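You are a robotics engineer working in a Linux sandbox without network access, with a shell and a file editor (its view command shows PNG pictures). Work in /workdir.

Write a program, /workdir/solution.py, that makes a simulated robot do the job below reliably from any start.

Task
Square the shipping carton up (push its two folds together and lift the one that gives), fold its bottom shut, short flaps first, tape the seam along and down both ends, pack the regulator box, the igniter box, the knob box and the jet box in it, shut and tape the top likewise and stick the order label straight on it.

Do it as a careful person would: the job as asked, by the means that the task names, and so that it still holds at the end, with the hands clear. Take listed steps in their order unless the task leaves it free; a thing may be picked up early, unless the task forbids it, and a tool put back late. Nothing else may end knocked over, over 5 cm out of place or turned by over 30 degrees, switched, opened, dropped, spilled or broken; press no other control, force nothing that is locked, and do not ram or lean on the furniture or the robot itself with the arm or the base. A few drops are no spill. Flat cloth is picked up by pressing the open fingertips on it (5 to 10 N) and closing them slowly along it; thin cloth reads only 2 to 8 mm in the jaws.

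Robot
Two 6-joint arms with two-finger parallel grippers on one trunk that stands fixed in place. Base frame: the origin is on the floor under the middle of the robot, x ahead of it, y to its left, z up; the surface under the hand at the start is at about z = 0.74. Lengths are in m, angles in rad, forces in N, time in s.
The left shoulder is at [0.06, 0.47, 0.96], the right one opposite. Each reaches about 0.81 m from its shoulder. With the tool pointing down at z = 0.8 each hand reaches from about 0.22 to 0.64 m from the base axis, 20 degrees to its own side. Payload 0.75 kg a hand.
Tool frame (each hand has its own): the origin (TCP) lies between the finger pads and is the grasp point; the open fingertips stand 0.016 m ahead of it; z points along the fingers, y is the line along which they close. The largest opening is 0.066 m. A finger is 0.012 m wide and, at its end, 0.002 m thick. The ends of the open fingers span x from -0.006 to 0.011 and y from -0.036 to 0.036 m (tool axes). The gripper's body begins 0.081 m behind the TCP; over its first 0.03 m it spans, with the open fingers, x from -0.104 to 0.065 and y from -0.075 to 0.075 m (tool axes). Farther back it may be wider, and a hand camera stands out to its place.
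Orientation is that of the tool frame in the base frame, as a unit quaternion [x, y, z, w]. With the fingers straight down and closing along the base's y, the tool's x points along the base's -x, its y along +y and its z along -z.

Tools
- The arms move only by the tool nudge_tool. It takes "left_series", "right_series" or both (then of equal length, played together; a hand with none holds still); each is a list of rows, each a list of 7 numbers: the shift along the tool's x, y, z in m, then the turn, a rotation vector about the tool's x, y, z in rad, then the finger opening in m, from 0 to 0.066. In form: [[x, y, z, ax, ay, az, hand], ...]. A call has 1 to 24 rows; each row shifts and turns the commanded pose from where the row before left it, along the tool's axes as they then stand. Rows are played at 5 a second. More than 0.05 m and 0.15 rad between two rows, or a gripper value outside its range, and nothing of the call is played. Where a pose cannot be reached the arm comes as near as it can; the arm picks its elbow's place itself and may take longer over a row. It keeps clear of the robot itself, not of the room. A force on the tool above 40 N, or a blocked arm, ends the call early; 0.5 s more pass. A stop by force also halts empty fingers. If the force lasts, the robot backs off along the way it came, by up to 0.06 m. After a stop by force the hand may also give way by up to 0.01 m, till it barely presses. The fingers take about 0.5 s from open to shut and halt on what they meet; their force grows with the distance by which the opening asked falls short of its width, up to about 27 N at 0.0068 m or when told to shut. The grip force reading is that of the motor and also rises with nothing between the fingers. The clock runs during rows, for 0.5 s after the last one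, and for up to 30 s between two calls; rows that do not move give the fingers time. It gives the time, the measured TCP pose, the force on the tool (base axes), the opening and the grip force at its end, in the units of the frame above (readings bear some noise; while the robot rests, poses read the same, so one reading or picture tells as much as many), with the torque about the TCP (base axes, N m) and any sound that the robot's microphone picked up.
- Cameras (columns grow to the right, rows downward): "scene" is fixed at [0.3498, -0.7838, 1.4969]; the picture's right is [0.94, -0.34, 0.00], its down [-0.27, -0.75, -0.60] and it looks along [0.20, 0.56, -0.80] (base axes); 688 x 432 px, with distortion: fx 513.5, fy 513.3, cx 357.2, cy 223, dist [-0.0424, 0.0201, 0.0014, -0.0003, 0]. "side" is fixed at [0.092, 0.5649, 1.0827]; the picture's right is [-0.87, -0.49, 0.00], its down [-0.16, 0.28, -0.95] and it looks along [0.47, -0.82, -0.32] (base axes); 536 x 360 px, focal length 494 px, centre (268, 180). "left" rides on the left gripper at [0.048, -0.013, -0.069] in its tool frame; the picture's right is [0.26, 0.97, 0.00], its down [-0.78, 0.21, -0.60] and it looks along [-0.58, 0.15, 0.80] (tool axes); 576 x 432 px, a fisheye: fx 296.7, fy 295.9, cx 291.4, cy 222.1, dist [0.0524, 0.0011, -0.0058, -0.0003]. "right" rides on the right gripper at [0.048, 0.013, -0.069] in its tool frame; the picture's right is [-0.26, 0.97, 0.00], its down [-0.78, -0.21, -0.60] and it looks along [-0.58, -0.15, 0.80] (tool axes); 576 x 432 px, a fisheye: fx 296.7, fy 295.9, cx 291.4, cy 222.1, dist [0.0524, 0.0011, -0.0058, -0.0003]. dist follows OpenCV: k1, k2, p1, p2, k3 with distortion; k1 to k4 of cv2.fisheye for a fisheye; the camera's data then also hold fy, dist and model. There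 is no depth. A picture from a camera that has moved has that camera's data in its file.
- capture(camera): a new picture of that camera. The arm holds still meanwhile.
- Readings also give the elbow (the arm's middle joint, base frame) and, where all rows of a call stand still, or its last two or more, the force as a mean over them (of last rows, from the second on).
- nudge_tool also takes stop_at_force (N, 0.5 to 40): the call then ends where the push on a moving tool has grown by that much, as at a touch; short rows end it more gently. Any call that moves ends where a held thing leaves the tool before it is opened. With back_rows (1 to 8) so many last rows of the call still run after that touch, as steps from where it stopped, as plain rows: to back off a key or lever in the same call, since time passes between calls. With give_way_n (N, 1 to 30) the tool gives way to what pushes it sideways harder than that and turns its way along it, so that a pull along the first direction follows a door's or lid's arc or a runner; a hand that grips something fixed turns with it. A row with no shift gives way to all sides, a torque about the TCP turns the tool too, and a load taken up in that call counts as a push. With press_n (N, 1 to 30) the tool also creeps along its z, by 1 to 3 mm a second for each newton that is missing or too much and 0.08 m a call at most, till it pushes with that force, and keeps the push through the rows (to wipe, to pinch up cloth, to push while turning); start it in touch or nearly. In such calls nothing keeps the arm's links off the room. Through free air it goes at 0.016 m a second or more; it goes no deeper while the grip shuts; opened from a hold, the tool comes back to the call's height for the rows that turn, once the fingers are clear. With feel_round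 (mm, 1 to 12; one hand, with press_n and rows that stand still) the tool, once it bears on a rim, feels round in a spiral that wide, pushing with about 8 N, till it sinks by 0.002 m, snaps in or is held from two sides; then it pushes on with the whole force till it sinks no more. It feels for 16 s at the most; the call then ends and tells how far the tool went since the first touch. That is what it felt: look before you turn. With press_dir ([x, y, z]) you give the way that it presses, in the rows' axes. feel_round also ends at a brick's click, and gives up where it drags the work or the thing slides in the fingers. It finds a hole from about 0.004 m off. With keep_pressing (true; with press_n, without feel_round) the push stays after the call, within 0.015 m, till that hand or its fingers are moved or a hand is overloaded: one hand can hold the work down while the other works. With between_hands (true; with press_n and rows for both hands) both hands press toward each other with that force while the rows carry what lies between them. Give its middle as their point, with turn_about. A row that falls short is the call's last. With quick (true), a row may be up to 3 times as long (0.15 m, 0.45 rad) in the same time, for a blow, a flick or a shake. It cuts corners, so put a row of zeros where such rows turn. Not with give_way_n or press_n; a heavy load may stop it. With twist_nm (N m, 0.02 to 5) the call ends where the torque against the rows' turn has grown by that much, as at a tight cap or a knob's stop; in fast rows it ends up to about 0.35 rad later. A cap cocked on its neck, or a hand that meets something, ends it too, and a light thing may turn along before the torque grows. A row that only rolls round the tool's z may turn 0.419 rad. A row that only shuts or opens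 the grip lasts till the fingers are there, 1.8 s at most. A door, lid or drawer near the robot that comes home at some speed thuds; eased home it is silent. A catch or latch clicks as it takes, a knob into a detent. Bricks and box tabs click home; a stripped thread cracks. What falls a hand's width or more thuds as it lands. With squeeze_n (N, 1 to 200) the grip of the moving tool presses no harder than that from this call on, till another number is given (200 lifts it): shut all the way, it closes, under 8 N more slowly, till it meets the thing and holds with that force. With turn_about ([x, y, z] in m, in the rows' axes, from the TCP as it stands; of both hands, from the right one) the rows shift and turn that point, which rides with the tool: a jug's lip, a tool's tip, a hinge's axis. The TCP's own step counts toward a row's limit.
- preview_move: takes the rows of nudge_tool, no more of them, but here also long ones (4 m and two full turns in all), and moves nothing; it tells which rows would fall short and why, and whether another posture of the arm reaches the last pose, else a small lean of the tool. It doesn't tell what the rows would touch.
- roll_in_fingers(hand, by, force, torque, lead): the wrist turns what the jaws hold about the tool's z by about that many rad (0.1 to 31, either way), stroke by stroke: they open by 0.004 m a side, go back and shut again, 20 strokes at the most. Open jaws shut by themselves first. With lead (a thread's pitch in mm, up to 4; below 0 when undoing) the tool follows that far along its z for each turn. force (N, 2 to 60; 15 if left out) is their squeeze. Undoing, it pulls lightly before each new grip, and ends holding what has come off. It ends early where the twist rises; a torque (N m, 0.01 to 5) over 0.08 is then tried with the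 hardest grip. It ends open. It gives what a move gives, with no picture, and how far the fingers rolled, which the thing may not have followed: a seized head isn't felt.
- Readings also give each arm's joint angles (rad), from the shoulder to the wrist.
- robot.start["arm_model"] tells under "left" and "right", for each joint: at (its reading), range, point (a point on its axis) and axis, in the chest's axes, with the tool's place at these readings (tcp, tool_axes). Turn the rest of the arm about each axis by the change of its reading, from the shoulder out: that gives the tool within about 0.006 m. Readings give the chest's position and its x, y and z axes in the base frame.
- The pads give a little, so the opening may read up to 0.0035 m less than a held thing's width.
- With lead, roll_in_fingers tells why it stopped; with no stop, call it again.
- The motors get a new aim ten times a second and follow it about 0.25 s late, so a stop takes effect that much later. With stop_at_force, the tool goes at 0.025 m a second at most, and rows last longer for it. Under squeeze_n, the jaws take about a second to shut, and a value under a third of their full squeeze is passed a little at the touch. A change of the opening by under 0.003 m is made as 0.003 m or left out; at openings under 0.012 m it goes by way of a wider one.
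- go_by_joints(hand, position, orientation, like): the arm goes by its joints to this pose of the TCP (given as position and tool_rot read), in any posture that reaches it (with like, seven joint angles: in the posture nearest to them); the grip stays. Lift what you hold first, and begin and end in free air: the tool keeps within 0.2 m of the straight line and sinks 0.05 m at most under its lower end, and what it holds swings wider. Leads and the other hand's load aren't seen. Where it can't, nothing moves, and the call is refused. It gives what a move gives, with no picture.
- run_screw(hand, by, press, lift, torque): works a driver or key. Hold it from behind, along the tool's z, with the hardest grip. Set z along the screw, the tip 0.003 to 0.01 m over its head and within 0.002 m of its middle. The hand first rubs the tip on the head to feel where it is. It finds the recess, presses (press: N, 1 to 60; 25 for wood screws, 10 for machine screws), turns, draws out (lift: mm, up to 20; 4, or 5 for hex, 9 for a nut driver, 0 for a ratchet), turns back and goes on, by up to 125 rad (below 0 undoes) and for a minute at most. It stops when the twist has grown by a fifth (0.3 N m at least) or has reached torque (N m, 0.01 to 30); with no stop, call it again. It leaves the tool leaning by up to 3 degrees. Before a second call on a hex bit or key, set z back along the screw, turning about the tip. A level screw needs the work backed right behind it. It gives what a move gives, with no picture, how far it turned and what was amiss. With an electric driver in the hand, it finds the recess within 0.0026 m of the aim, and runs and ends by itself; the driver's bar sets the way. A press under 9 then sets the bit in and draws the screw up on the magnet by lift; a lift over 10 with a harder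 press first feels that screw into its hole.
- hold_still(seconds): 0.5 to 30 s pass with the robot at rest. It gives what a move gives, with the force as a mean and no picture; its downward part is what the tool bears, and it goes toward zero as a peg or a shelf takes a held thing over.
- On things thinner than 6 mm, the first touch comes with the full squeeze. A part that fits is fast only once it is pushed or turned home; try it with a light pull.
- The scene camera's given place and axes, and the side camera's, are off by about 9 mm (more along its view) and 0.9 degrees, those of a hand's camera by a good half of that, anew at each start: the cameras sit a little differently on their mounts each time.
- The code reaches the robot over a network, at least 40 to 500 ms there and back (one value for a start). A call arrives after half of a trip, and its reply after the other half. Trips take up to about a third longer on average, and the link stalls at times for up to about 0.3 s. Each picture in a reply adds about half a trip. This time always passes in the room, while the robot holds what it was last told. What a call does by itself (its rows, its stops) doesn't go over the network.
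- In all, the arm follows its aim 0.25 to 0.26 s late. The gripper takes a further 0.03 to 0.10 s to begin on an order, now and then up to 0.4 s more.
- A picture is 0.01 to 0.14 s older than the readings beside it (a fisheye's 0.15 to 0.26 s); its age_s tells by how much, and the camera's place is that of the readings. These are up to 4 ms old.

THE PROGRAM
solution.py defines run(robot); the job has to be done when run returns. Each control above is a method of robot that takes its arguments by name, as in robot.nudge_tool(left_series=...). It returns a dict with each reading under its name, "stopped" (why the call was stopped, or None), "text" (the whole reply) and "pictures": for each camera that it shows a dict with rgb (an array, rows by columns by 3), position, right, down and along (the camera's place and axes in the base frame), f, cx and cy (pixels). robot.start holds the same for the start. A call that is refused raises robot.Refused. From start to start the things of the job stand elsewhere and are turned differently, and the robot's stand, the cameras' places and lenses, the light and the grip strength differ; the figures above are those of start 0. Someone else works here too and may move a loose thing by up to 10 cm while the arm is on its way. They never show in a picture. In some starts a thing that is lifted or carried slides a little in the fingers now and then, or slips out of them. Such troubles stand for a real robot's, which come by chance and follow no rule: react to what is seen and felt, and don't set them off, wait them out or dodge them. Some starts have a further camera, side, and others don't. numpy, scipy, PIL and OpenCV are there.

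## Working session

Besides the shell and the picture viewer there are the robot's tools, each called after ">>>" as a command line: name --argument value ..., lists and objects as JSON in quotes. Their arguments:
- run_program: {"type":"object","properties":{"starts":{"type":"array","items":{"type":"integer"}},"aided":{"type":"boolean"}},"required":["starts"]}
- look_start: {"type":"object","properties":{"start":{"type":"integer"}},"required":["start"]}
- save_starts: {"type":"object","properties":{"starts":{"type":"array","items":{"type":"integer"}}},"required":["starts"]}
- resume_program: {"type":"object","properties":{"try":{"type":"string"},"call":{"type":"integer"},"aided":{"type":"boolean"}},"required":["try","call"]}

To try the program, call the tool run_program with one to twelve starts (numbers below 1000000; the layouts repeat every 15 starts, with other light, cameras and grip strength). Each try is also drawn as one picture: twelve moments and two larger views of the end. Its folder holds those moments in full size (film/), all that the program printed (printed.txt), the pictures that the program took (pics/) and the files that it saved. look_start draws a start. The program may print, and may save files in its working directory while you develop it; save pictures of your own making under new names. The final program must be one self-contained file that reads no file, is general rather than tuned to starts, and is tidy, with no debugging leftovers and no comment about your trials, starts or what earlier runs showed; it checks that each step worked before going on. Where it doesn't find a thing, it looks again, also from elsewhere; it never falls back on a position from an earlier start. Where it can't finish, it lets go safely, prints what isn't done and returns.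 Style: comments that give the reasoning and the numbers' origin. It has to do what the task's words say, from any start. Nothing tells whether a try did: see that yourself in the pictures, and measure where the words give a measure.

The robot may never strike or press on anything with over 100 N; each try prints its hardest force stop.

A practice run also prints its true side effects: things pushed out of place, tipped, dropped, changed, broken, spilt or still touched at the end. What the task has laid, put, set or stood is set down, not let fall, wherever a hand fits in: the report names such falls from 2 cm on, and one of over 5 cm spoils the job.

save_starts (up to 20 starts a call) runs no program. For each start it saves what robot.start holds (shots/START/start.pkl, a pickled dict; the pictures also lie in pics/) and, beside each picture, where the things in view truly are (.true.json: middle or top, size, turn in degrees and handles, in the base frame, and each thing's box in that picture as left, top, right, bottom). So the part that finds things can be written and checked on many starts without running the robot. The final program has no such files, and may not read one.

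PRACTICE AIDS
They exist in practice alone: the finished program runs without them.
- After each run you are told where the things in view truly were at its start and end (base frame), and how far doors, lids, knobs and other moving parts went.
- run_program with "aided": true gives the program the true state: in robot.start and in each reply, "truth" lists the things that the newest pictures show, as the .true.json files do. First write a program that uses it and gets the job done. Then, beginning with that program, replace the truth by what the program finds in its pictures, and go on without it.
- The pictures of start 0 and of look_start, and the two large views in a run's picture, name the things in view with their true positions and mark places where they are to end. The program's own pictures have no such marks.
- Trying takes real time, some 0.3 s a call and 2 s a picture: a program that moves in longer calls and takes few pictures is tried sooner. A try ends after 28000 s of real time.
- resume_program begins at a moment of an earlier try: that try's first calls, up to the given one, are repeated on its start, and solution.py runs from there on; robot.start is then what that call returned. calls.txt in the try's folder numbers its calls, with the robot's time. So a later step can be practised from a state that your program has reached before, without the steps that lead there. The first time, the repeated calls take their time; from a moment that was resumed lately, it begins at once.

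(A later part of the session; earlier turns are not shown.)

```bash
cd /workdir; cat src/b_vision.py src/c_models.py
```

```text
# ------------------------------------------------------------------ vision
# Only the hand cameras are used: they can be put wherever the view is good.
# Each thing is a model of known size whose outline is fitted to colour edges.

def soft(x):
    return 1 / (1 + np.exp(-np.clip(x, -30, 30)))


def tones(rgb):
    """Log ratios R/G and G/B, which shade leaves alone, and the log brightness."""
    c = np.log(rgb + 4)
    return np.stack([c[..., 0] - c[..., 1], c[..., 1] - c[..., 2], c.max(-1)], -1)


def sample(image, pixels):
    """Interpolated values at any array of pixel places; zero outside the picture."""
    flat = pixels.reshape(-1, 2).astype(np.float32)
    grid = np.resize(flat, (len(flat) // 1000 + 1, 1000, 2))
    values = cv2.remap(image, grid, None, cv2.INTER_LINEAR).reshape(-1, *image.shape[2:])
    return values[:len(flat)].reshape(*pixels.shape[:-1], *image.shape[2:])


def grid(xs, ys, z):
    return np.stack(np.broadcast_arrays(np.asarray(xs)[:, None], np.asarray(ys)[None, :], z), -1)


# Colours as log ratios (R/G, G/B) less those of the table top, which takes out the
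# light and the camera's cast, each with the distance it may stray off that hue.
COLOURS = {"card": (0.18, 0.16, 0.07), "tape": (0.40, 0.50, 0.10), "paper": (-0.05, -0.18, 0.07),
           "blue": (-0.22, -0.50, 0.12), "red": (0.65, 0.07, 0.13), "green": (-0.36, 0.09, 0.12),
           "yellow": (0.12, 0.58, 0.10)}


class Shot:
    """A picture from a hand's fisheye camera, with the joint angles it was taken at."""

    def __init__(self, arm, picture):
        self.arm, self.q = arm, arm.q.copy()
        self.focal = np.array([picture["f"], picture["fy"]])
        self.centre = np.array([picture["cx"], picture["cy"]])
        self.dist = picture["dist"]
        U, _, V = np.linalg.svd(np.column_stack([picture[k] for k in ("right", "down", "along")]))
        p, R = forward(arm.side, self.q)
        self.mount = R.T @ (picture["position"] - p), R.T @ U @ V
        self.slack = np.zeros(3)
        self.rgb = cv2.GaussianBlur(picture["rgb"].astype(np.float32), (0, 0), 0.8)
        tone = tones(cv2.GaussianBlur(self.rgb, (0, 0), 0.8))
        self.tone = tone - self.table_tone(tone).astype(np.float32)
        # The robot is nearly black: less than 0.4 of the table's brightness.
        self.lit = soft((self.tone[..., 2] + 0.9) / 0.08)
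        self.maps = {}

    def table_tone(self, tone):
        """Tone of the table top, the brightest yellowish surface in the working area."""
        seen = sample(tone, self.pixels(grid(np.arange(0.31, 0.62, 0.005), np.arange(-0.6, 0.25, 0.005), TABLE)))
        seen = seen[seen[..., 2] > 3.5]
        known = self.arm.table_tone
        if known is not None:
            seen = seen[np.linalg.norm(seen[:, :2] - known[:2], axis=1) < 0.1]
            if len(seen) < 300:
                return np.append(known[:2], np.percentile(tone[..., 2], 95))
        if not len(seen):
            raise Trouble("the table is not in view")
        green = seen[:, 2] - np.maximum(seen[:, 0], 0)
        found = np.median(seen[green >= np.percentile(green, 85 if known is None else 50)], axis=0)
        if known is None:
            self.arm.table_tone = found
        return found

    def camera(self):
        """True place and axes of the camera, by the arm's calibration."""
        p, R = forward(self.arm.side, self.q + self.arm.offset)
        error = self.arm.mount_error
        return p + R @ (self.mount[0] + error[3:]), rot(self.slack) @ R @ rot(error[:3]) @ self.mount[1]

    def bent(self, angle):
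        k, a = self.dist, np.minimum(angle**2, 2.2)
        return angle * (1 + a * (k[0] + a * (k[1] + a * (k[2] + a * k[3]))))

    def pixels(self, points):
        p, R = self.camera()
        v = (points - p) @ R
        r = np.hypot(v[..., 0], v[..., 1]) + 1e-12
        return v[..., :2] * (self.bent(np.arctan2(r, v[..., 2])) / r)[..., None] * self.focal + self.centre

    def rays(self, pixels):
        m = (pixels - self.centre) / self.focal
        r = np.linalg.norm(m, axis=-1, keepdims=True) + 1e-12
        angles = np.linspace(0, 1.6, 200)
        a = np.interp(r, self.bent(angles), angles)
        return np.concatenate([m / r * np.sin(a), np.cos(a)], -1) @ self.camera()[1].T

    def colour(self, name):
        """For each pixel, how surely (0 to 1) it has this colour."""
        if name not in self.maps:
            a, b, bright = np.moveaxis(self.tone, -1, 0)
            if name == "table":
                like = soft((0.07 - np.hypot(a, b)) / 0.012) * soft((bright + 0.7) / 0.08)
            else:
                ca, cb, stray = COLOURS[name]
                size = np.hypot(ca, cb)
                along, off = (a * ca + b * cb) / size**2, np.abs(a * cb - b * ca) / size
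                floor = -0.45 if name == "paper" else -1.3
                like = (soft((along - 0.5) / 0.1) * soft((stray * (1 + 0.5 * np.maximum(along, 0)) - off) / 0.015)
                        * soft((bright - floor) / 0.08))
            self.maps[name] = like.astype(np.float32)
        return self.maps[name]

    def share(self, name, points):
        """Of those points that the robot does not hide: the share with this colour, and their count."""
        pixels = self.pixels(points)
        seen = sample(self.lit, pixels) > 0.5
        return (sample(self.colour(name), pixels)[seen] > 0.5).mean() if seen.any() else 0.0, seen.sum()

    def outline(self, thing, pose=None):
        """Which of a thing's edge points lie on its outline here, their pixels and outward normals."""
        rim = self.pixels(thing.rim(pose))
        mask = np.zeros(self.lit.shape, np.uint8)
        for face in np.round(np.clip(rim, -2000, 2000) * 8).astype(np.int32):
            cv2.fillPoly(mask, [face.reshape(-1, 2)], 255, shift=3)
        along = np.gradient(rim, axis=2)
        normal = (along / (np.linalg.norm(along, axis=-1, keepdims=True) + 1e-9))[..., ::-1] * [1, -1]
        ahead, behind = sample(mask, rim + 2 * normal) > 127, sample(mask, rim - 2 * normal) > 127
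        good = (ahead != behind) & (rim > 4).all(-1) & (rim < np.array(mask.shape[::-1]) - 5).all(-1)
        good[:, :, [0, -1]] = False
        index, rim = np.flatnonzero(good), rim.reshape(-1, 2)
        index = index[np.unique(np.round(rim[index] / 4), axis=0, return_index=True)[1]]
        return index, rim[index], np.where(ahead[..., None], -normal, normal).reshape(-1, 2)[index]

    def edges(self, thing, pixels, normals, reach):
        """Along each normal: the offset in pixels at which the thing's colour ends, and how clearly."""
        steps, rows = np.arange(-reach - 5, reach + 6), np.arange(len(pixels))
        line = pixels[:, None] + normals[:, None] * steps[:, None]
        own, rgb = sample(self.colour(thing.colour), line), sample(self.rgb, line)

        def mean(values, first, last):
            return np.mean([values[:, 5 + d:6 + d + 2 * reach] for d in range(first, last + 1)], axis=0)

        jump = mean(rgb, -3, -2) - mean(rgb, 2, 3)
        size = np.linalg.norm(jump, axis=-1)
        score = mean(own, -4, -2) * (1 - mean(own, 2, 5)) * size / (size + 10) * (1 - 0.3 * (steps[5:-5] / reach)**2)
        if thing.colour != "paper":  # An edge against black is a finger, except on the black label feeder.
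            score *= mean(sample(self.lit, line), 3, 5)
        best = score.argmax(1)
        profile = np.einsum("nkc,nc->nk", rgb[rows[:, None], best[:, None] + np.arange(1, 10)], jump[rows, best])
        slope = np.maximum(-np.diff(profile), 0)**3 + 1e-9
        return steps[5 + best] + slope @ (np.arange(8) - 3.5) / slope.sum(1), score[rows, best]


class Thing:
    """A model made of flat faces. Its pose is x, y, a heading in degrees and any further shape values."""

    def __init__(self, name, colour, shape, pose, z=TABLE, detail=12):
        self.name, self.colour, self.shape, self.z, self.detail = name, colour, shape, z, detail
        self.pose = np.array(pose, float)

    @property
    def centre(self):
        return level(self.pose, self.z)

    @property
    def axes(self):
        return turn(Z, self.pose[2])

    def faces(self, pose=None):
        pose = self.pose if pose is None else pose
        return self.shape(*pose[3:]) @ turn(Z, pose[2]).T + level(pose, self.z)

    def rim(self, pose=None):
        faces, s = self.faces(pose), np.linspace(0, 1, self.detail)[:, None]
        return faces[:, :, None] * (1 - s) + np.roll(faces, -1, 1)[:, :, None] * s


def seek(shots, thing, span, swing, step):
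    """Try poses within 'span' and 'swing' of the present one and keep the one whose outline
    has the thing's colour 'step' inside and another colour 'step' outside. Returns its score."""
    radius = np.linalg.norm(thing.shape(*thing.pose[3:])[..., :2], axis=-1).max()
    shifts = np.arange(-round(span / step), round(span / step) + 1) * step
    shifts = grid(shifts, shifts, 0).reshape(-1, 1, 3)
    best, start = (-1.0, thing.pose), thing.pose
    for angle in np.linspace(-swing, swing, 2 * int(np.ceil(np.radians(swing) * radius / step)) + 1):
        pose = start + np.eye(len(start))[2] * angle
        score = np.zeros(len(shifts))
        for shot in shots:
            index, pixels, normals = shot.outline(thing, pose)
            if len(index) < 8:
                continue
            thin = slice(None, None, len(index) // 60 + 1)
            points = thing.rim(pose).reshape(-1, 3)[index[thin]]
            out = shot.rays(pixels[thin] + normals[thin]) - shot.rays(pixels[thin])
            out *= 0.8 * step / np.linalg.norm(out, axis=1, keepdims=True)
            inner, outer = shot.pixels(points - out + shifts), shot.pixels(points + out + shifts)
            own = shot.colour(thing.colour)
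            other = (1 - own) * (1 if thing.colour == "paper" else shot.lit)
            score += (sample(own, inner) * sample(other, outer)).mean(1) * min(1, len(index) / 30)
        if score.max() > best[0]:
            best = score.max(), pose + np.pad(shifts[score.argmax(), 0, :2], (0, len(pose) - 2))
    thing.pose = best[1]
    return best[0]


def adjust(pairs, unknowns, reaches=(8, 4, 3)):
    """Move the unknowns until each thing's outline lies on the edges in its shots.

    pairs: (shot, thing). unknowns: (array to change in place, its likely value, its spread).
    Returns for each pair the count of points that fit and the count that the robot does not hide."""
    slots = [(array, i, np.broadcast_to(likely, array.shape)[i], np.broadcast_to(spread, array.shape)[i])
             for array, likely, spread in unknowns for i in range(len(array))]
    for reach in reaches:
        rows, misfit, tally = [np.eye(len(slots))], [[(a[i] - likely) / spread for a, i, likely, spread in slots]], []
        for shot, thing in pairs:
            index, pixels, normals = shot.outline(thing)
            if len(index) < 8:
                tally.append((0, 0))
                continue
            offset, clear = shot.edges(thing, pixels, normals, reach)
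            shown = sample(shot.lit, pixels - 3 * normals) > 0.5
            tally.append((((clear > 0.2) & (np.abs(offset) < 2)).sum(), shown.sum()))
            # Errors of neighbouring points go together, so each counts as good to 3 pixels only.
            weight = np.sqrt(clear * (clear > 0.2) / (1 + (3 * offset / reach)**2)) / 3
            slopes = np.zeros((len(index), len(slots)))
            for j, (array, i, _, spread) in enumerate(slots):
                if any(array is a for a in (thing.pose, shot.slack, shot.arm.offset, shot.arm.mount_error)):
                    array[i] += 1e-3 * spread
                    slopes[:, j] = ((shot.pixels(thing.rim().reshape(-1, 3)[index]) - pixels) * normals).sum(1) / 1e-3
                    array[i] -= 1e-3 * spread
            rows.append(slopes * weight[:, None])
            misfit.append(-offset * weight)
        change = np.linalg.lstsq(np.vstack(rows), -np.concatenate(misfit), rcond=None)[0]
        for (array, i, _, spread), d in zip(slots, change):
            array[i] += d * spread
    return np.array(tally)


def loose(thing):
    """A thing's pose as an unknown for adjust(), hardly tied to its present value."""
    return thing.pose, thing.pose.copy(), [0.03, 0.03, 15, 8][:len(thing.pose)]


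# ------------------------------------------------------- the things' shapes
# Half sizes of the carton: 0.24 x 0.17 inside, of 3.5 mm card. The long flaps hinge
# one thickness further out than the short ones, so that they close over them.

HALF_LONG, HALF_SHORT, CARD, FLAP = 0.12, 0.085, 0.0035, 0.085
HINGE_LONG, HINGE_SHORT = 0.0505, 0.047   # from the middle of the walls


def sleeve(angle, ends):
    """Faces of the carton's tube, whose short walls stand at 'angle' to the long ones.

    x runs along the long walls and z along the tube; the origin is its middle. For the lower
    and the upper end, 'ends' gives how far the (long, short) flaps are folded inward."""
    w = heading(angle) * HALF_SHORT
    corners = [X * HALF_LONG * i + w * j for i, j in ((-1, -1), (1, -1), (1, 1), (-1, 1))]
    faces = []
    for k in range(4):
        a, b = corners[k], corners[(k + 1) % 4]
        along, hinge = unit(b - a), (HINGE_LONG, HINGE_SHORT)[k % 2]
        out = -left_of(along)
        for skin in (0, CARD):
            faces.append([p + out * skin + Z * hinge * s for p, s in ((a, -1), (b, -1), (b, 1), (a, 1))])
            for s, folds in zip((-1, 1), ends):
                fold = folds[k % 2]
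                root = out * skin * cos(fold) + Z * s * (hinge + skin * sin(fold))
                tip = root + (Z * s * cos(fold) - out * sin(fold)) * FLAP
                c, d = a + along * 0.002, b - along * 0.002
                faces.append([c + root, d + root, d + tip, c + tip])
    return np.array(faces)


def lying(angle):
    """The tube on a long wall; the origin lies under the middle of that wall."""
    faces = sleeve(angle, ((0, 0), (0, 0))) + heading(angle) * HALF_SHORT + Y * CARD
    return faces[..., [0, 2, 1]]


def flat():
    """The flat carton: the folded tube gapes by 2 degrees."""
    return FLAT


FLAT = lying(2)
BOXES = {"regulator box": ("blue", (0.090, 0.055, 0.038)), "igniter box": ("red", (0.085, 0.045, 0.030)),
         "knob box": ("green", (0.052, 0.052, 0.038)), "jet box": ("yellow", (0.050, 0.040, 0.026))}


def box_shape(size):
    faces = cuboid((-size[0] / 2, -size[1] / 2, 0), (size[0] / 2, size[1] / 2, size[2]))
    return lambda: faces


LABEL_HALF, LABEL_Z = np.array([0.057, 0.038]), 0.815


def label_shape():
    return np.array([[[i * LABEL_HALF[0], j * LABEL_HALF[1], 0] for i, j in ((-1, -1), (1, -1), (1, 1), (-1, 1))]])
```

```bash
cd /workdir; cat dev/lib0.py dev/lib1.py dev/gun0.py
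```

```text
import glob, re, numpy as np, cv2, pickle, os, json
from scipy.spatial.transform import Rotation as Rot
np.set_printoptions(precision=4, suppress=True, linewidth=200)
X, Y, Z = np.eye(3)
def unit(v):
    v=np.asarray(v,float); return v/np.linalg.norm(v)
def rot(v): return Rot.from_rotvec(np.asarray(v,float)).as_matrix()
def rotvec(R): return Rot.from_matrix(R).as_rotvec()
def rz(a): return rot(Z*a)
def frame(z, y):
    z=unit(z); y=unit(np.asarray(y,float)-z*np.dot(y,z))
    return np.column_stack([np.cross(y,z),y,z])
DOWN=frame(-Z,Y)
UPPER,FORE,TOOL,BEND=0.3058,0.3000,0.1997,0.196
SH={'left':np.array([0.06,0.47,0.96]),'right':np.array([0.06,-0.47,0.96])}
LIM=np.array([[-3.054,3.054],[-1.815,1.2217],[0.035,3.106],[-3.054,3.054],[-1.8326,2.199],[-3.054,3.054]])
T0=np.column_stack([Z,-Y,X])*1.0
T0=np.column_stack([-Z,Y,X])
def mir(side): return np.array([-1,1,1,-1,1,-1.]) if side=='left' else np.ones(6)
def fk(side,q,full=False):
    q=np.asarray(q)*mir(side)
    R=rz(q[0]); e=SH[side]+R@rot(Y*(q[1]+BEND))@Z*UPPER
    R=R@rot(Y*(q[1]+q[2]-np.pi/2)); w=e+R[:,0]*FORE
    R=R@rot(X*q[3])@rot(Y*q[4])@rot(X*q[5])
    p=w+R[:,0]*TOOL
    return (p,R@T0,e,w) if full else (p,R@T0)
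def ik(side,p,R):
    w=p-R[:,2]*TOOL-SH[side]; d=np.linalg.norm(w)
    if d>UPPER+FORE-1e-3: return []
    q1=np.arctan2(w[1],w[0]); el=np.arctan2(np.hypot(w[0],w[1]),w[2])
    a=np.arccos((UPPER**2+d*d-FORE**2)/(2*UPPER*d)); b=np.arccos((UPPER**2+FORE**2-d*d)/(2*UPPER*FORE))
    q2=el-a-BEND; q3=np.pi-b+BEND
    M=(rz(q1)@rot(Y*(q2+q3-np.pi/2))).T@R@T0.T
    out=[]
    for s in (1,-1):
        q5=s*np.arccos(np.clip(M[0,0],-1,1))
        q4=np.arctan2(s*M[1,0],-s*M[2,0]); q6=np.arctan2(s*M[0,1],s*M[0,2])
        q=np.array([q1,q2,q3,q4,q5,q6])*mir(side)
        if np.all(q>LIM[:,0]) and np.all(q<LIM[:,1]): out.append(q)
    return out
LOG=None
def log(*a):
    global LOG
    if LOG is None: LOG=open('log.txt','w')
    print(*a,file=LOG); LOG.flush()
CAMP={'left':np.array([0.048,-0.013,-0.069]),'right':np.array([0.048,0.013,-0.069])}
CAMR={'left':np.array([[0.26,0.97,0],[-0.78,0.21,-0.6],[-0.58,0.15,0.8]]).T,'right':np.array([[-0.26,0.97,0],[-0.78,-0.21,-0.6],[-0.58,-0.15,0.8]]).T}
OPEN=0.066
TIP=np.array([0,0,0.016])
def band(side,q):
    p,R,e,w=fk(side,q,True); r=lambda a:np.hypot(*(a-SH[side])[:2]); load=(r(p)+r(w))/2
    mid=np.array([0,0.2+3.2*(load-0.39),-0.1,0,0.15,0]); half=np.array([0.17,1.0+1.4*(load-0.39),0.45,0.2,0.25,0.22])
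    return np.radians(np.array([mid-half,mid+half]))
def between(a,b,step=0.02,turn=0.09,n=None):
    (p0,R0),(p,R)=a,b; p=np.asarray(p,float); w=rotvec(R0.T@R)
    if n is None: n=max(1,int(np.ceil(np.linalg.norm(p-p0)/step)),int(np.ceil(np.linalg.norm(w)/turn)))
    return [(p0+(p-p0)*i/n,R0@rot(w*i/n)) for i in range(1,n+1)]
HULL=np.array([[0,y,0.016] for y in(-0.036,0.036)]+[[x,y,-0.081] for x in(-0.104,-0.02,0.065) for y in(-0.075,0,0.075)]+[[0.09,0,-0.06],[0.09,0,-0.11],[-0.104,0,-0.14],[0.045,0,-0.2],[-0.045,0,-0.2],[0,0.045,-0.2],[0,-0.045,-0.2]])
class Hand:
    def __init__(s,side): s.side=side; s.way=np.zeros(6,int); s.grip=OPEN
    def read(s,r):
        k=s.side
        s.p=np.array(r[k+'_position']); s.R=Rot.from_quat(r[k+'_tool_rot']).as_matrix()
        s.F=np.array(r.get(k+'_mean force',r[k+'_contact_force'])); s.M=np.array(r[k+'_moment']); s.gap=r[k+'_finger_gap']; s.gf=r[k+'_gripper_force']
        s.q=np.delete(r[k+'_joint angles'],2); q=s.near(s.p,s.R,s.q)
        if q is not None and np.abs(q-s.q).max()<0.01: s.q=q
    def near(s,p,R,q0=None):
        q0=s.q if q0 is None else q0
        c=ik(s.side,np.asarray(p,float),R)
        return min(c,key=lambda q:np.abs(q-q0).sum()) if c else None
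    def here(s): s.dp,s.dR,s.qd=s.p.copy(),s.R.copy(),s.q.copy()
    def sync(s): s.cp,s.cR=s.p.copy(),s.R.copy(); s.here()
    def settle(s,q0):
        """after a move in free air: joints that moved lie at the edge of their friction band"""
        qc=s.near(s.cp,s.cR); B=band(s.side,s.q)
        if qc is not None:
            e=np.clip(s.q-qc,B[0],B[1]); edge=B[s.way,np.arange(6)]
            e=np.where((s.q-q0)*(1-2*s.way)>0.006,edge,e)
            s.cp,s.cR=fk(s.side,s.q-e)
        s.here()
    def commands(s,path):
        out=[]; p0,R0=s.cp,s.cR; bad=None
        for p,R in path:
            qd=s.near(p,R,s.qd)
            if qd is None: bad=p; pc,Rc=p,R
            else:
                if np.abs(qd-s.qd).max()>0.6: log('JUMP',s.side,qd,s.qd)
                d=qd-s.qd; m=np.abs(d)>0.0015; s.way=np.where(m,(d<0).astype(int),s.way); s.qd=np.where(m,qd,s.qd)
                pc,Rc=fk(s.side,qd-band(s.side,qd)[s.way,np.arange(6)])
            n=np.linalg.norm(pc-p0)
            if n>0.049: pc=p0+(pc-p0)*0.049/n
            w=rotvec(R0.T@Rc); n=np.linalg.norm(w)
            if n>0.148: Rc=R0@rot(w*0.148/n)
            out.append((pc,Rc)); p0,R0=pc,Rc
        s.dp,s.dR=np.asarray(p,float),R
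        if bad is not None: log('UNREACHABLE',s.side,bad)
        return out
class Bot:
    def __init__(s,robot):
        s.robot=robot; s.n=0; s.L=Hand('left'); s.R=Hand('right'); s.truth={}; s.mem={}
        r=robot.start
        if 'left_position' not in r: r=robot.hold_still(seconds=0.5); s.n+=1
        s.take(r)
        for h in (s.L,s.R): h.sync()
    def take(s,r):
        if 'left_position' in r: s.L.read(r); s.R.read(r); s.clock=r['clock']
        s.mem.setdefault('seen',{})
        if 'truth' in r:
            s.truth={t['name'].replace('shipping carton ','').replace('shipping ',''):t for t in r['truth']}; s.mem.setdefault('seen',{}).update(s.truth)
        s.last=r
    def call(s,name,**k):
        r=getattr(s.robot,name)(**k); s.n+=1; s.take(r); return r
    def snap(s,cam): return Cam(s.call('capture',camera=cam)['pictures'][cam])
    def follow(s,paths,free=(),**k):
        """paths: {hand: [(p,R),...]}; hands in 'free' touch nothing"""
        n=max(len(v) for v in paths.values())+1
        cmd={h:h.commands(v+[v[-1]]*(n-len(v))) for h,v in paths.items()}
        q0={h:h.q.copy() for h in paths}
        for i in range(0,n,24):
            a={}; ends={}; m=min(24,n-i)
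            for h in (s.L,s.R):
                p0,R0=h.cp,h.cR; rows=[]
                for p,R in (cmd[h][i:i+24] if h in cmd else [(p0,R0)]*m):
                    rows.append([*map(float,R0.T@(p-p0)),*map(float,rotvec(R0.T@R)),float(h.grip)] if h in cmd else [0.]*6+[float(h.grip)]); p0,R0=p,R
                a[h.side+'_series']=rows; ends[h]=(h.cp,p0,R0)
            r=s.call('nudge_tool',**a,**k)
            for h in paths: h.cp,h.cR=ends[h][1:]
            extra=[l[:150] for l in r['text'].split('\n') if not l.startswith(('left_','right_','chest','clock','left joints','right joints','stops so'))]
            if 'out of reach' in r['text']: r['stopped']=r['stopped'] or 'short'
            if r['stopped']: break
        for h in paths: log(s.n,h.side[0],h.p.round(3),'miss',((h.p-h.dp)*1000).round(),np.degrees(rotvec(h.R@h.dR.T)).round(),'F',h.F.round(),'g',round(h.gap*1000,1),*extra); extra=[]
        if r['stopped']:
            for h in (s.L,s.R):
                if "row's line" in r['text']:
                    if h not in cmd: continue
                    j=min(int(re.search(r'in row (\d+)',r['text']).group(1))-1+i,n-1)
                    p0=ends[h][0] if j==i else cmd[h][j-1][0]; d=cmd[h][j][0]-p0
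                    h.cp=p0+d*((h.p-p0)@d)/(d@d) if d@d>1e-10 else p0; h.cR=cmd[h][j][1]; h.here()
                else: h.sync()
        else:
            for h in free: h.settle(q0[h])
        return r
    def press(s,h,path,force,way,lead=3):
        d=path[len(path)//2][1].T@way
        r=s.follow({h:[(h.dp,h.dR)]*lead+path},press_n=force,press_dir=[float(v) for v in d])
        k=way*((h.p-h.dp)@way); h.cp=h.cp+k; h.dp=h.dp+k
        return r
    def go(s,goals,step=0.02,turn=0.09,fix=0,touch=(),tol=0.002,**k):
        """goals {hand:(p,R)}; hands in 'touch' are in contact"""
        for it in range(fix+1):
            if it and all(np.linalg.norm(h.p-g[0])<tol for h,g in goals.items() if h not in touch): break
            n=max(len(between((h.dp,h.dR),g,step,turn)) for h,g in goals.items())
            r=s.follow({h:between((h.dp,h.dR),g,n=n) for h,g in goals.items()},[h for h in goals if h not in touch],**k)
            if r['stopped']: break
        return r
    def shift(s,h,d,touch=False,**k): return s.go({h:(h.dp+d,h.dR)},touch=[h] if touch else (),**k)
    def jaws(s,grips,rows=3,**k):
        for h,g in grips.items(): h.grip=g
        r=s.call('nudge_tool',**{h.side+'_series':[[0.]*6+[float(h.grip)]]*rows for h in (s.L,s.R)},**k)
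        log(s.n,'jaws',*[(h.side[0],round(h.gap*1000,1),h.gf) for h in grips],r['stopped'] or '')
    def room(s,side,q):
        p,R=fk(side,q); P=p+HULL@R.T; d=P[:,2]-0.80
        c=s.mem.get('obst')
        if c is not None:
            C,t,top=c; e=np.abs(np.c_[(P-C)@t,(P-C)@np.cross(Z,t)])-[0.125,0.09]; e=np.c_[e,P[:,2]-top]
            d=np.minimum(d,np.linalg.norm(np.maximum(e,0),axis=1)+np.minimum(e.max(1),0))
        return min(d.min(),(0.72+0.4*(P[:,2]-0.9)-P[:,0]).min(),np.maximum(P[:,0]-0.16,P[:,2]-0.86).min())
    def route(s,h,q1):
        q0=h.qd; S=np.linspace(0,1,21); best=None
        need=np.minimum(0.03,np.minimum(s.room(h.side,q0)-0.003+0.2*S,s.room(h.side,q1)-0.003+0.2*(1-S)))
        for up in np.arange(0,0.8,0.1):
            f=lambda x:q0+(q1-q0)*x-np.array([0,up,0,0,0,0])*np.sin(np.pi*x)
            m=min(s.room(h.side,f(x))-n for x,n in zip(S,need))
            if not best or m>best[0]: best=(m,up,[fk(h.side,f(x)) for x in np.linspace(0,1,201)])
            if m>=0: break
        ps=best[2]; cost=np.cumsum([0]+[max(np.linalg.norm(c[0]-a[0])/0.04,np.linalg.norm(rotvec(a[1].T@c[1]))/0.13) for a,c in zip(ps,ps[1:])])
        n=int(np.ceil(cost[-1]))+1; log('route',h.side,'up',best[1],round(best[0],3),n)
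        return [ps[min(200,i)] for i in np.searchsorted(cost,np.linspace(0,cost[-1],n+1)[1:-1])]+[ps[-1]]
    def joints(s,h,p,R,like=None):
        q=h.near(p,R,like)
        if q[4]*h.q[4]<0:
            log('BRANCH'); k=h.q.copy(); k[:3]=np.array([0.2,-0.2,1.4]); s.follow({h:s.route(h,k)},[h]); k[3:]=q[3:]; pk,Rk=fk(h.side,k)
            s.call('go_by_joints',hand=h.side,position=[float(v) for v in pk],orientation=[float(v) for v in Rot.from_matrix(Rk).as_quat()],like=[float(v) for v in np.insert(k,2,0)]); h.cp,h.cR=pk,Rk; h.here()
        return s.follow({h:s.route(h,q)},[h])
    def save(s,name):
        d={k:v for k,v in s.__dict__.items() if k not in('robot','last')}
        pickle.dump(dict(d,L=s.L.__dict__,R=s.R.__dict__),open(f'state_{name}.pkl','wb')); log('SAVED',name,'clock',s.clock)
    def load(s,run,name):
        d=pickle.load(open(glob.glob(f'/workdir/runs/{run}*/state_{name}.pkl')[0],'rb'))
        s.L.__dict__.update(d.pop('L')); s.R.__dict__.update(d.pop('R')); d['n']+=s.n
        if abs(d.get('clock',s.clock)-s.clock)>2: raise SystemExit(f"wrong call: clock {s.clock} for {d['clock']}")
        s.__dict__.update(d)
def cstate(b,tag=''):
    t=b.truth; c=t.get('carton')
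    s=' '.join(f"{''.join(w[0] for w in k.split())}={v['now']:.0f}" for k,v in sorted(t.items()) if 'now' in v and abs(v['now'])>1.5 and k not in('back wall',))
    log('   >>',tag,c and (c['centre'],c['yaw'],c['tilt']),s)
def aim(side,cam,target,up):
    al=unit(np.array(target)-cam); dn=unit(-np.array(up,float)+al*np.dot(up,al))
    C=np.column_stack([np.cross(dn,al),dn,al]); U,_,V=np.linalg.svd(CAMR[side]); R=C@(U@V).T
    return np.array(cam)-R@CAMP[side],R
def at(P,R,t): return (np.asarray(P,float)-R@np.asarray(t,float),R)
def cframe(b):
    c=b.truth['carton']; a=np.radians(c['yaw']); u=np.array([np.cos(a),np.sin(a),0]); return np.array([*c['centre'][:2],0.74]),u,np.cross(Z,u)
def wall(b):
    for k in('left wall','right wall'):
        if k in b.truth: return b.truth[k]['now']
    return 180-b.truth['back wall']['now']
def chain(side,poses,margin=0.05):
    """joint paths that run through all poses without a jump"""
    out=[]
    for q in ik(side,*poses[0]):
        qs=[q]
        for p,R in poses[1:]:
            c=ik(side,p,R)
            if not c: break
            q=min(c,key=lambda k:np.abs(k-q).sum())
            if np.abs(q-qs[-1]).max()>0.9: break
            qs.append(q)
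        else:
            if np.all(np.array(qs)>LIM[:,0]+margin) and np.all(np.array(qs)<LIM[:,1]-margin): out.append(np.array(qs))
    return out
def cpose(b):
    """true carton: front wall centre, axes u, v (to the top), n (inward), wall angle"""
    t=b.truth; v=u=None
    if 'carton' not in t or not any('front' in k or 'back ' in k and 'flap' in k for k in t): b.snap('scene'); t=b.truth
    for k in('left wall','right wall','back wall'):
        if k in t: v=-unit(t[k]['axis'])
    for k,s in(('front bottom flap',-1),('front top flap',1),('back bottom flap',1),('back top flap',-1)):
        if k in t: u=s*unit(t[k]['axis'])
    u=unit(u-v*(u@v)); return np.array(t['carton']['centre']),u,v,np.cross(u,v),wall(b)
def stand(b):
    """true standing carton: centre on the table, long axis u (to the right), v = Z x u, direction w of the short walls"""
    S=b.mem['seen']; O=np.array(S['carton']['centre']); u=az(S['carton']['yaw']); n=np.cross(Z,u); n=n*np.sign(n@(np.array(S['carton inside']['top'])-O))
    th=S['left wall']['now']; w=n; C=O+w*0.087; C[2]=0.74
    u=unit(u*[1,1,0]); w=unit(w*[1,1,0])
    if u[1]>0: u=-u
    b.mem['obst']=(C,u,0.93 if O[2]<0.83 else O[2]+0.137)
    v=np.cross(Z,u)
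    return C,u,v,w*np.sign(w@v)
def az(a): return np.array([np.cos(np.radians(a)),np.sin(np.radians(a)),0])
def dense(poses,step=0.03,turn=0.15):
    return [poses[0]]+[k for a,c in zip(poses,poses[1:]) for k in between(a,c,step,turn)]
def pick(h,options,reach=0.595,far=0.02):
    """options: [(cost,poses,tag)] -> tag, joint chain of the cheapest feasible one"""
    best=None
    for cost,poses,tag in options:
        if best and cost>=best[0]: continue
        if max(np.linalg.norm(p-R[:,2]*TOOL-SH[h.side]) for p,R in poses)>reach: continue
        for ch in chain(h.side,dense(poses)):
            c=cost+far*np.abs(ch[0]-h.q).sum()+0.5*(ch[0][4]<0)
            if not best or c<best[0]: best=(c,tag,ch)
    if not best: raise SystemExit('no posture for '+h.side)
    log('pick',h.side,best[1],best[2][0].round(1),best[2][-1].round(1)); return best[1],best[2]

BODY=np.array([[x,y,z] for x in np.linspace(-0.104,0.065,6) for y in(-0.075,-0.03,0.03,0.075) for z in(-0.081,-0.11)]+[[0,y,z] for y,z in((-0.04,0),(0.04,0),(-0.06,-0.04),(0.06,-0.04))]+[[0.09,0,-0.06],[0.09,0,-0.11]])
def gapto(b,p,R):
    C,t,top=b.mem['obst']; P=p+BODY@R.T
    e=np.abs(np.c_[(P-C)@t,(P-C)@np.cross(Z,t)])-[0.125,0.09]; e=np.c_[e,P[:,2]-top]
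    return (np.linalg.norm(np.maximum(e,0),axis=1)+np.minimum(e.max(1),0)).min()
ROLLER=np.array([0.1415,-0.0505,0.0])
def gun_grip(tilt=35,a=-0.06,c=-0.004,flip=True):
    t=np.radians(tilt); return np.array([a,-0.02,c]),frame([np.sin(t),0,-np.cos(t)],[0,-1 if flip else 1,0])
def gun_tool(G,P,RG):
    """tool pose for roller centre P and gun axes RG"""
    return P+RG@(G[0]-ROLLER),RG@G[1]
def gun_axes(t,lean):
    f=np.radians(lean); a=-Z*np.cos(f)-t*np.sin(f); bb=-t*np.cos(f)+Z*np.sin(f); return np.column_stack([a,bb,np.cross(a,bb)])
def look(b,h,cam,target,up=(0,0,-1)):
    p,R=aim(h.side,np.array(cam,float),target,up); return p,R
def gstate(b,P,RG):
    g=b.truth.get('red tape gun'); 
    if g: log('   gun',g['centre'],g['foot_top_z'],'err',((np.array(g['centre'])-(P-RG@ROLLER))*1000).round(),[k for k in b.truth if 'tape' in k and 'gun' not in k])
from scipy.optimize import least_squares
def gtrue(b,G):
    g=b.truth['red tape gun']; R0=b.R.R@G[1].T; c=np.array(g['centre']); hv=np.array(g['handles'][0])-c
    def res(w):
        M=rot(w)@R0; return np.r_[(M@[-0.0932,-0.0181,0]-hv)*1000,(np.degrees(np.arccos(M[2,2]))-g['tilt'])*2,(M[:,1]-R0[:,1])*30]
    return c,rot(least_squares(res,np.zeros(3)).x)@R0
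def regrip(b,G):
    c,M=gtrue(b,G); return M.T@(b.R.p-c),M.T@b.R.R
def gshow(b,G,C,t):
    c,M=gtrue(b,G); P=c+M@ROLLER-C*[1,1,0]; side=np.cross(Z,t)
    log('   gun roller',(np.array([P@t,P@side,P[2]])*1000).round(),'lean',round(np.degrees(np.arctan2(-M[:,0]@t,-M[2,0]))),'roll',round(np.degrees(M[2,2])),'yaw',round(np.degrees(M[:,2]@t)),'F',b.R.F.round(),[k for k in b.truth if 'tape' in k and 'gun' not in k],re.findall(r'.*(?:sound|hear|micro).*',b.last['text']))
```

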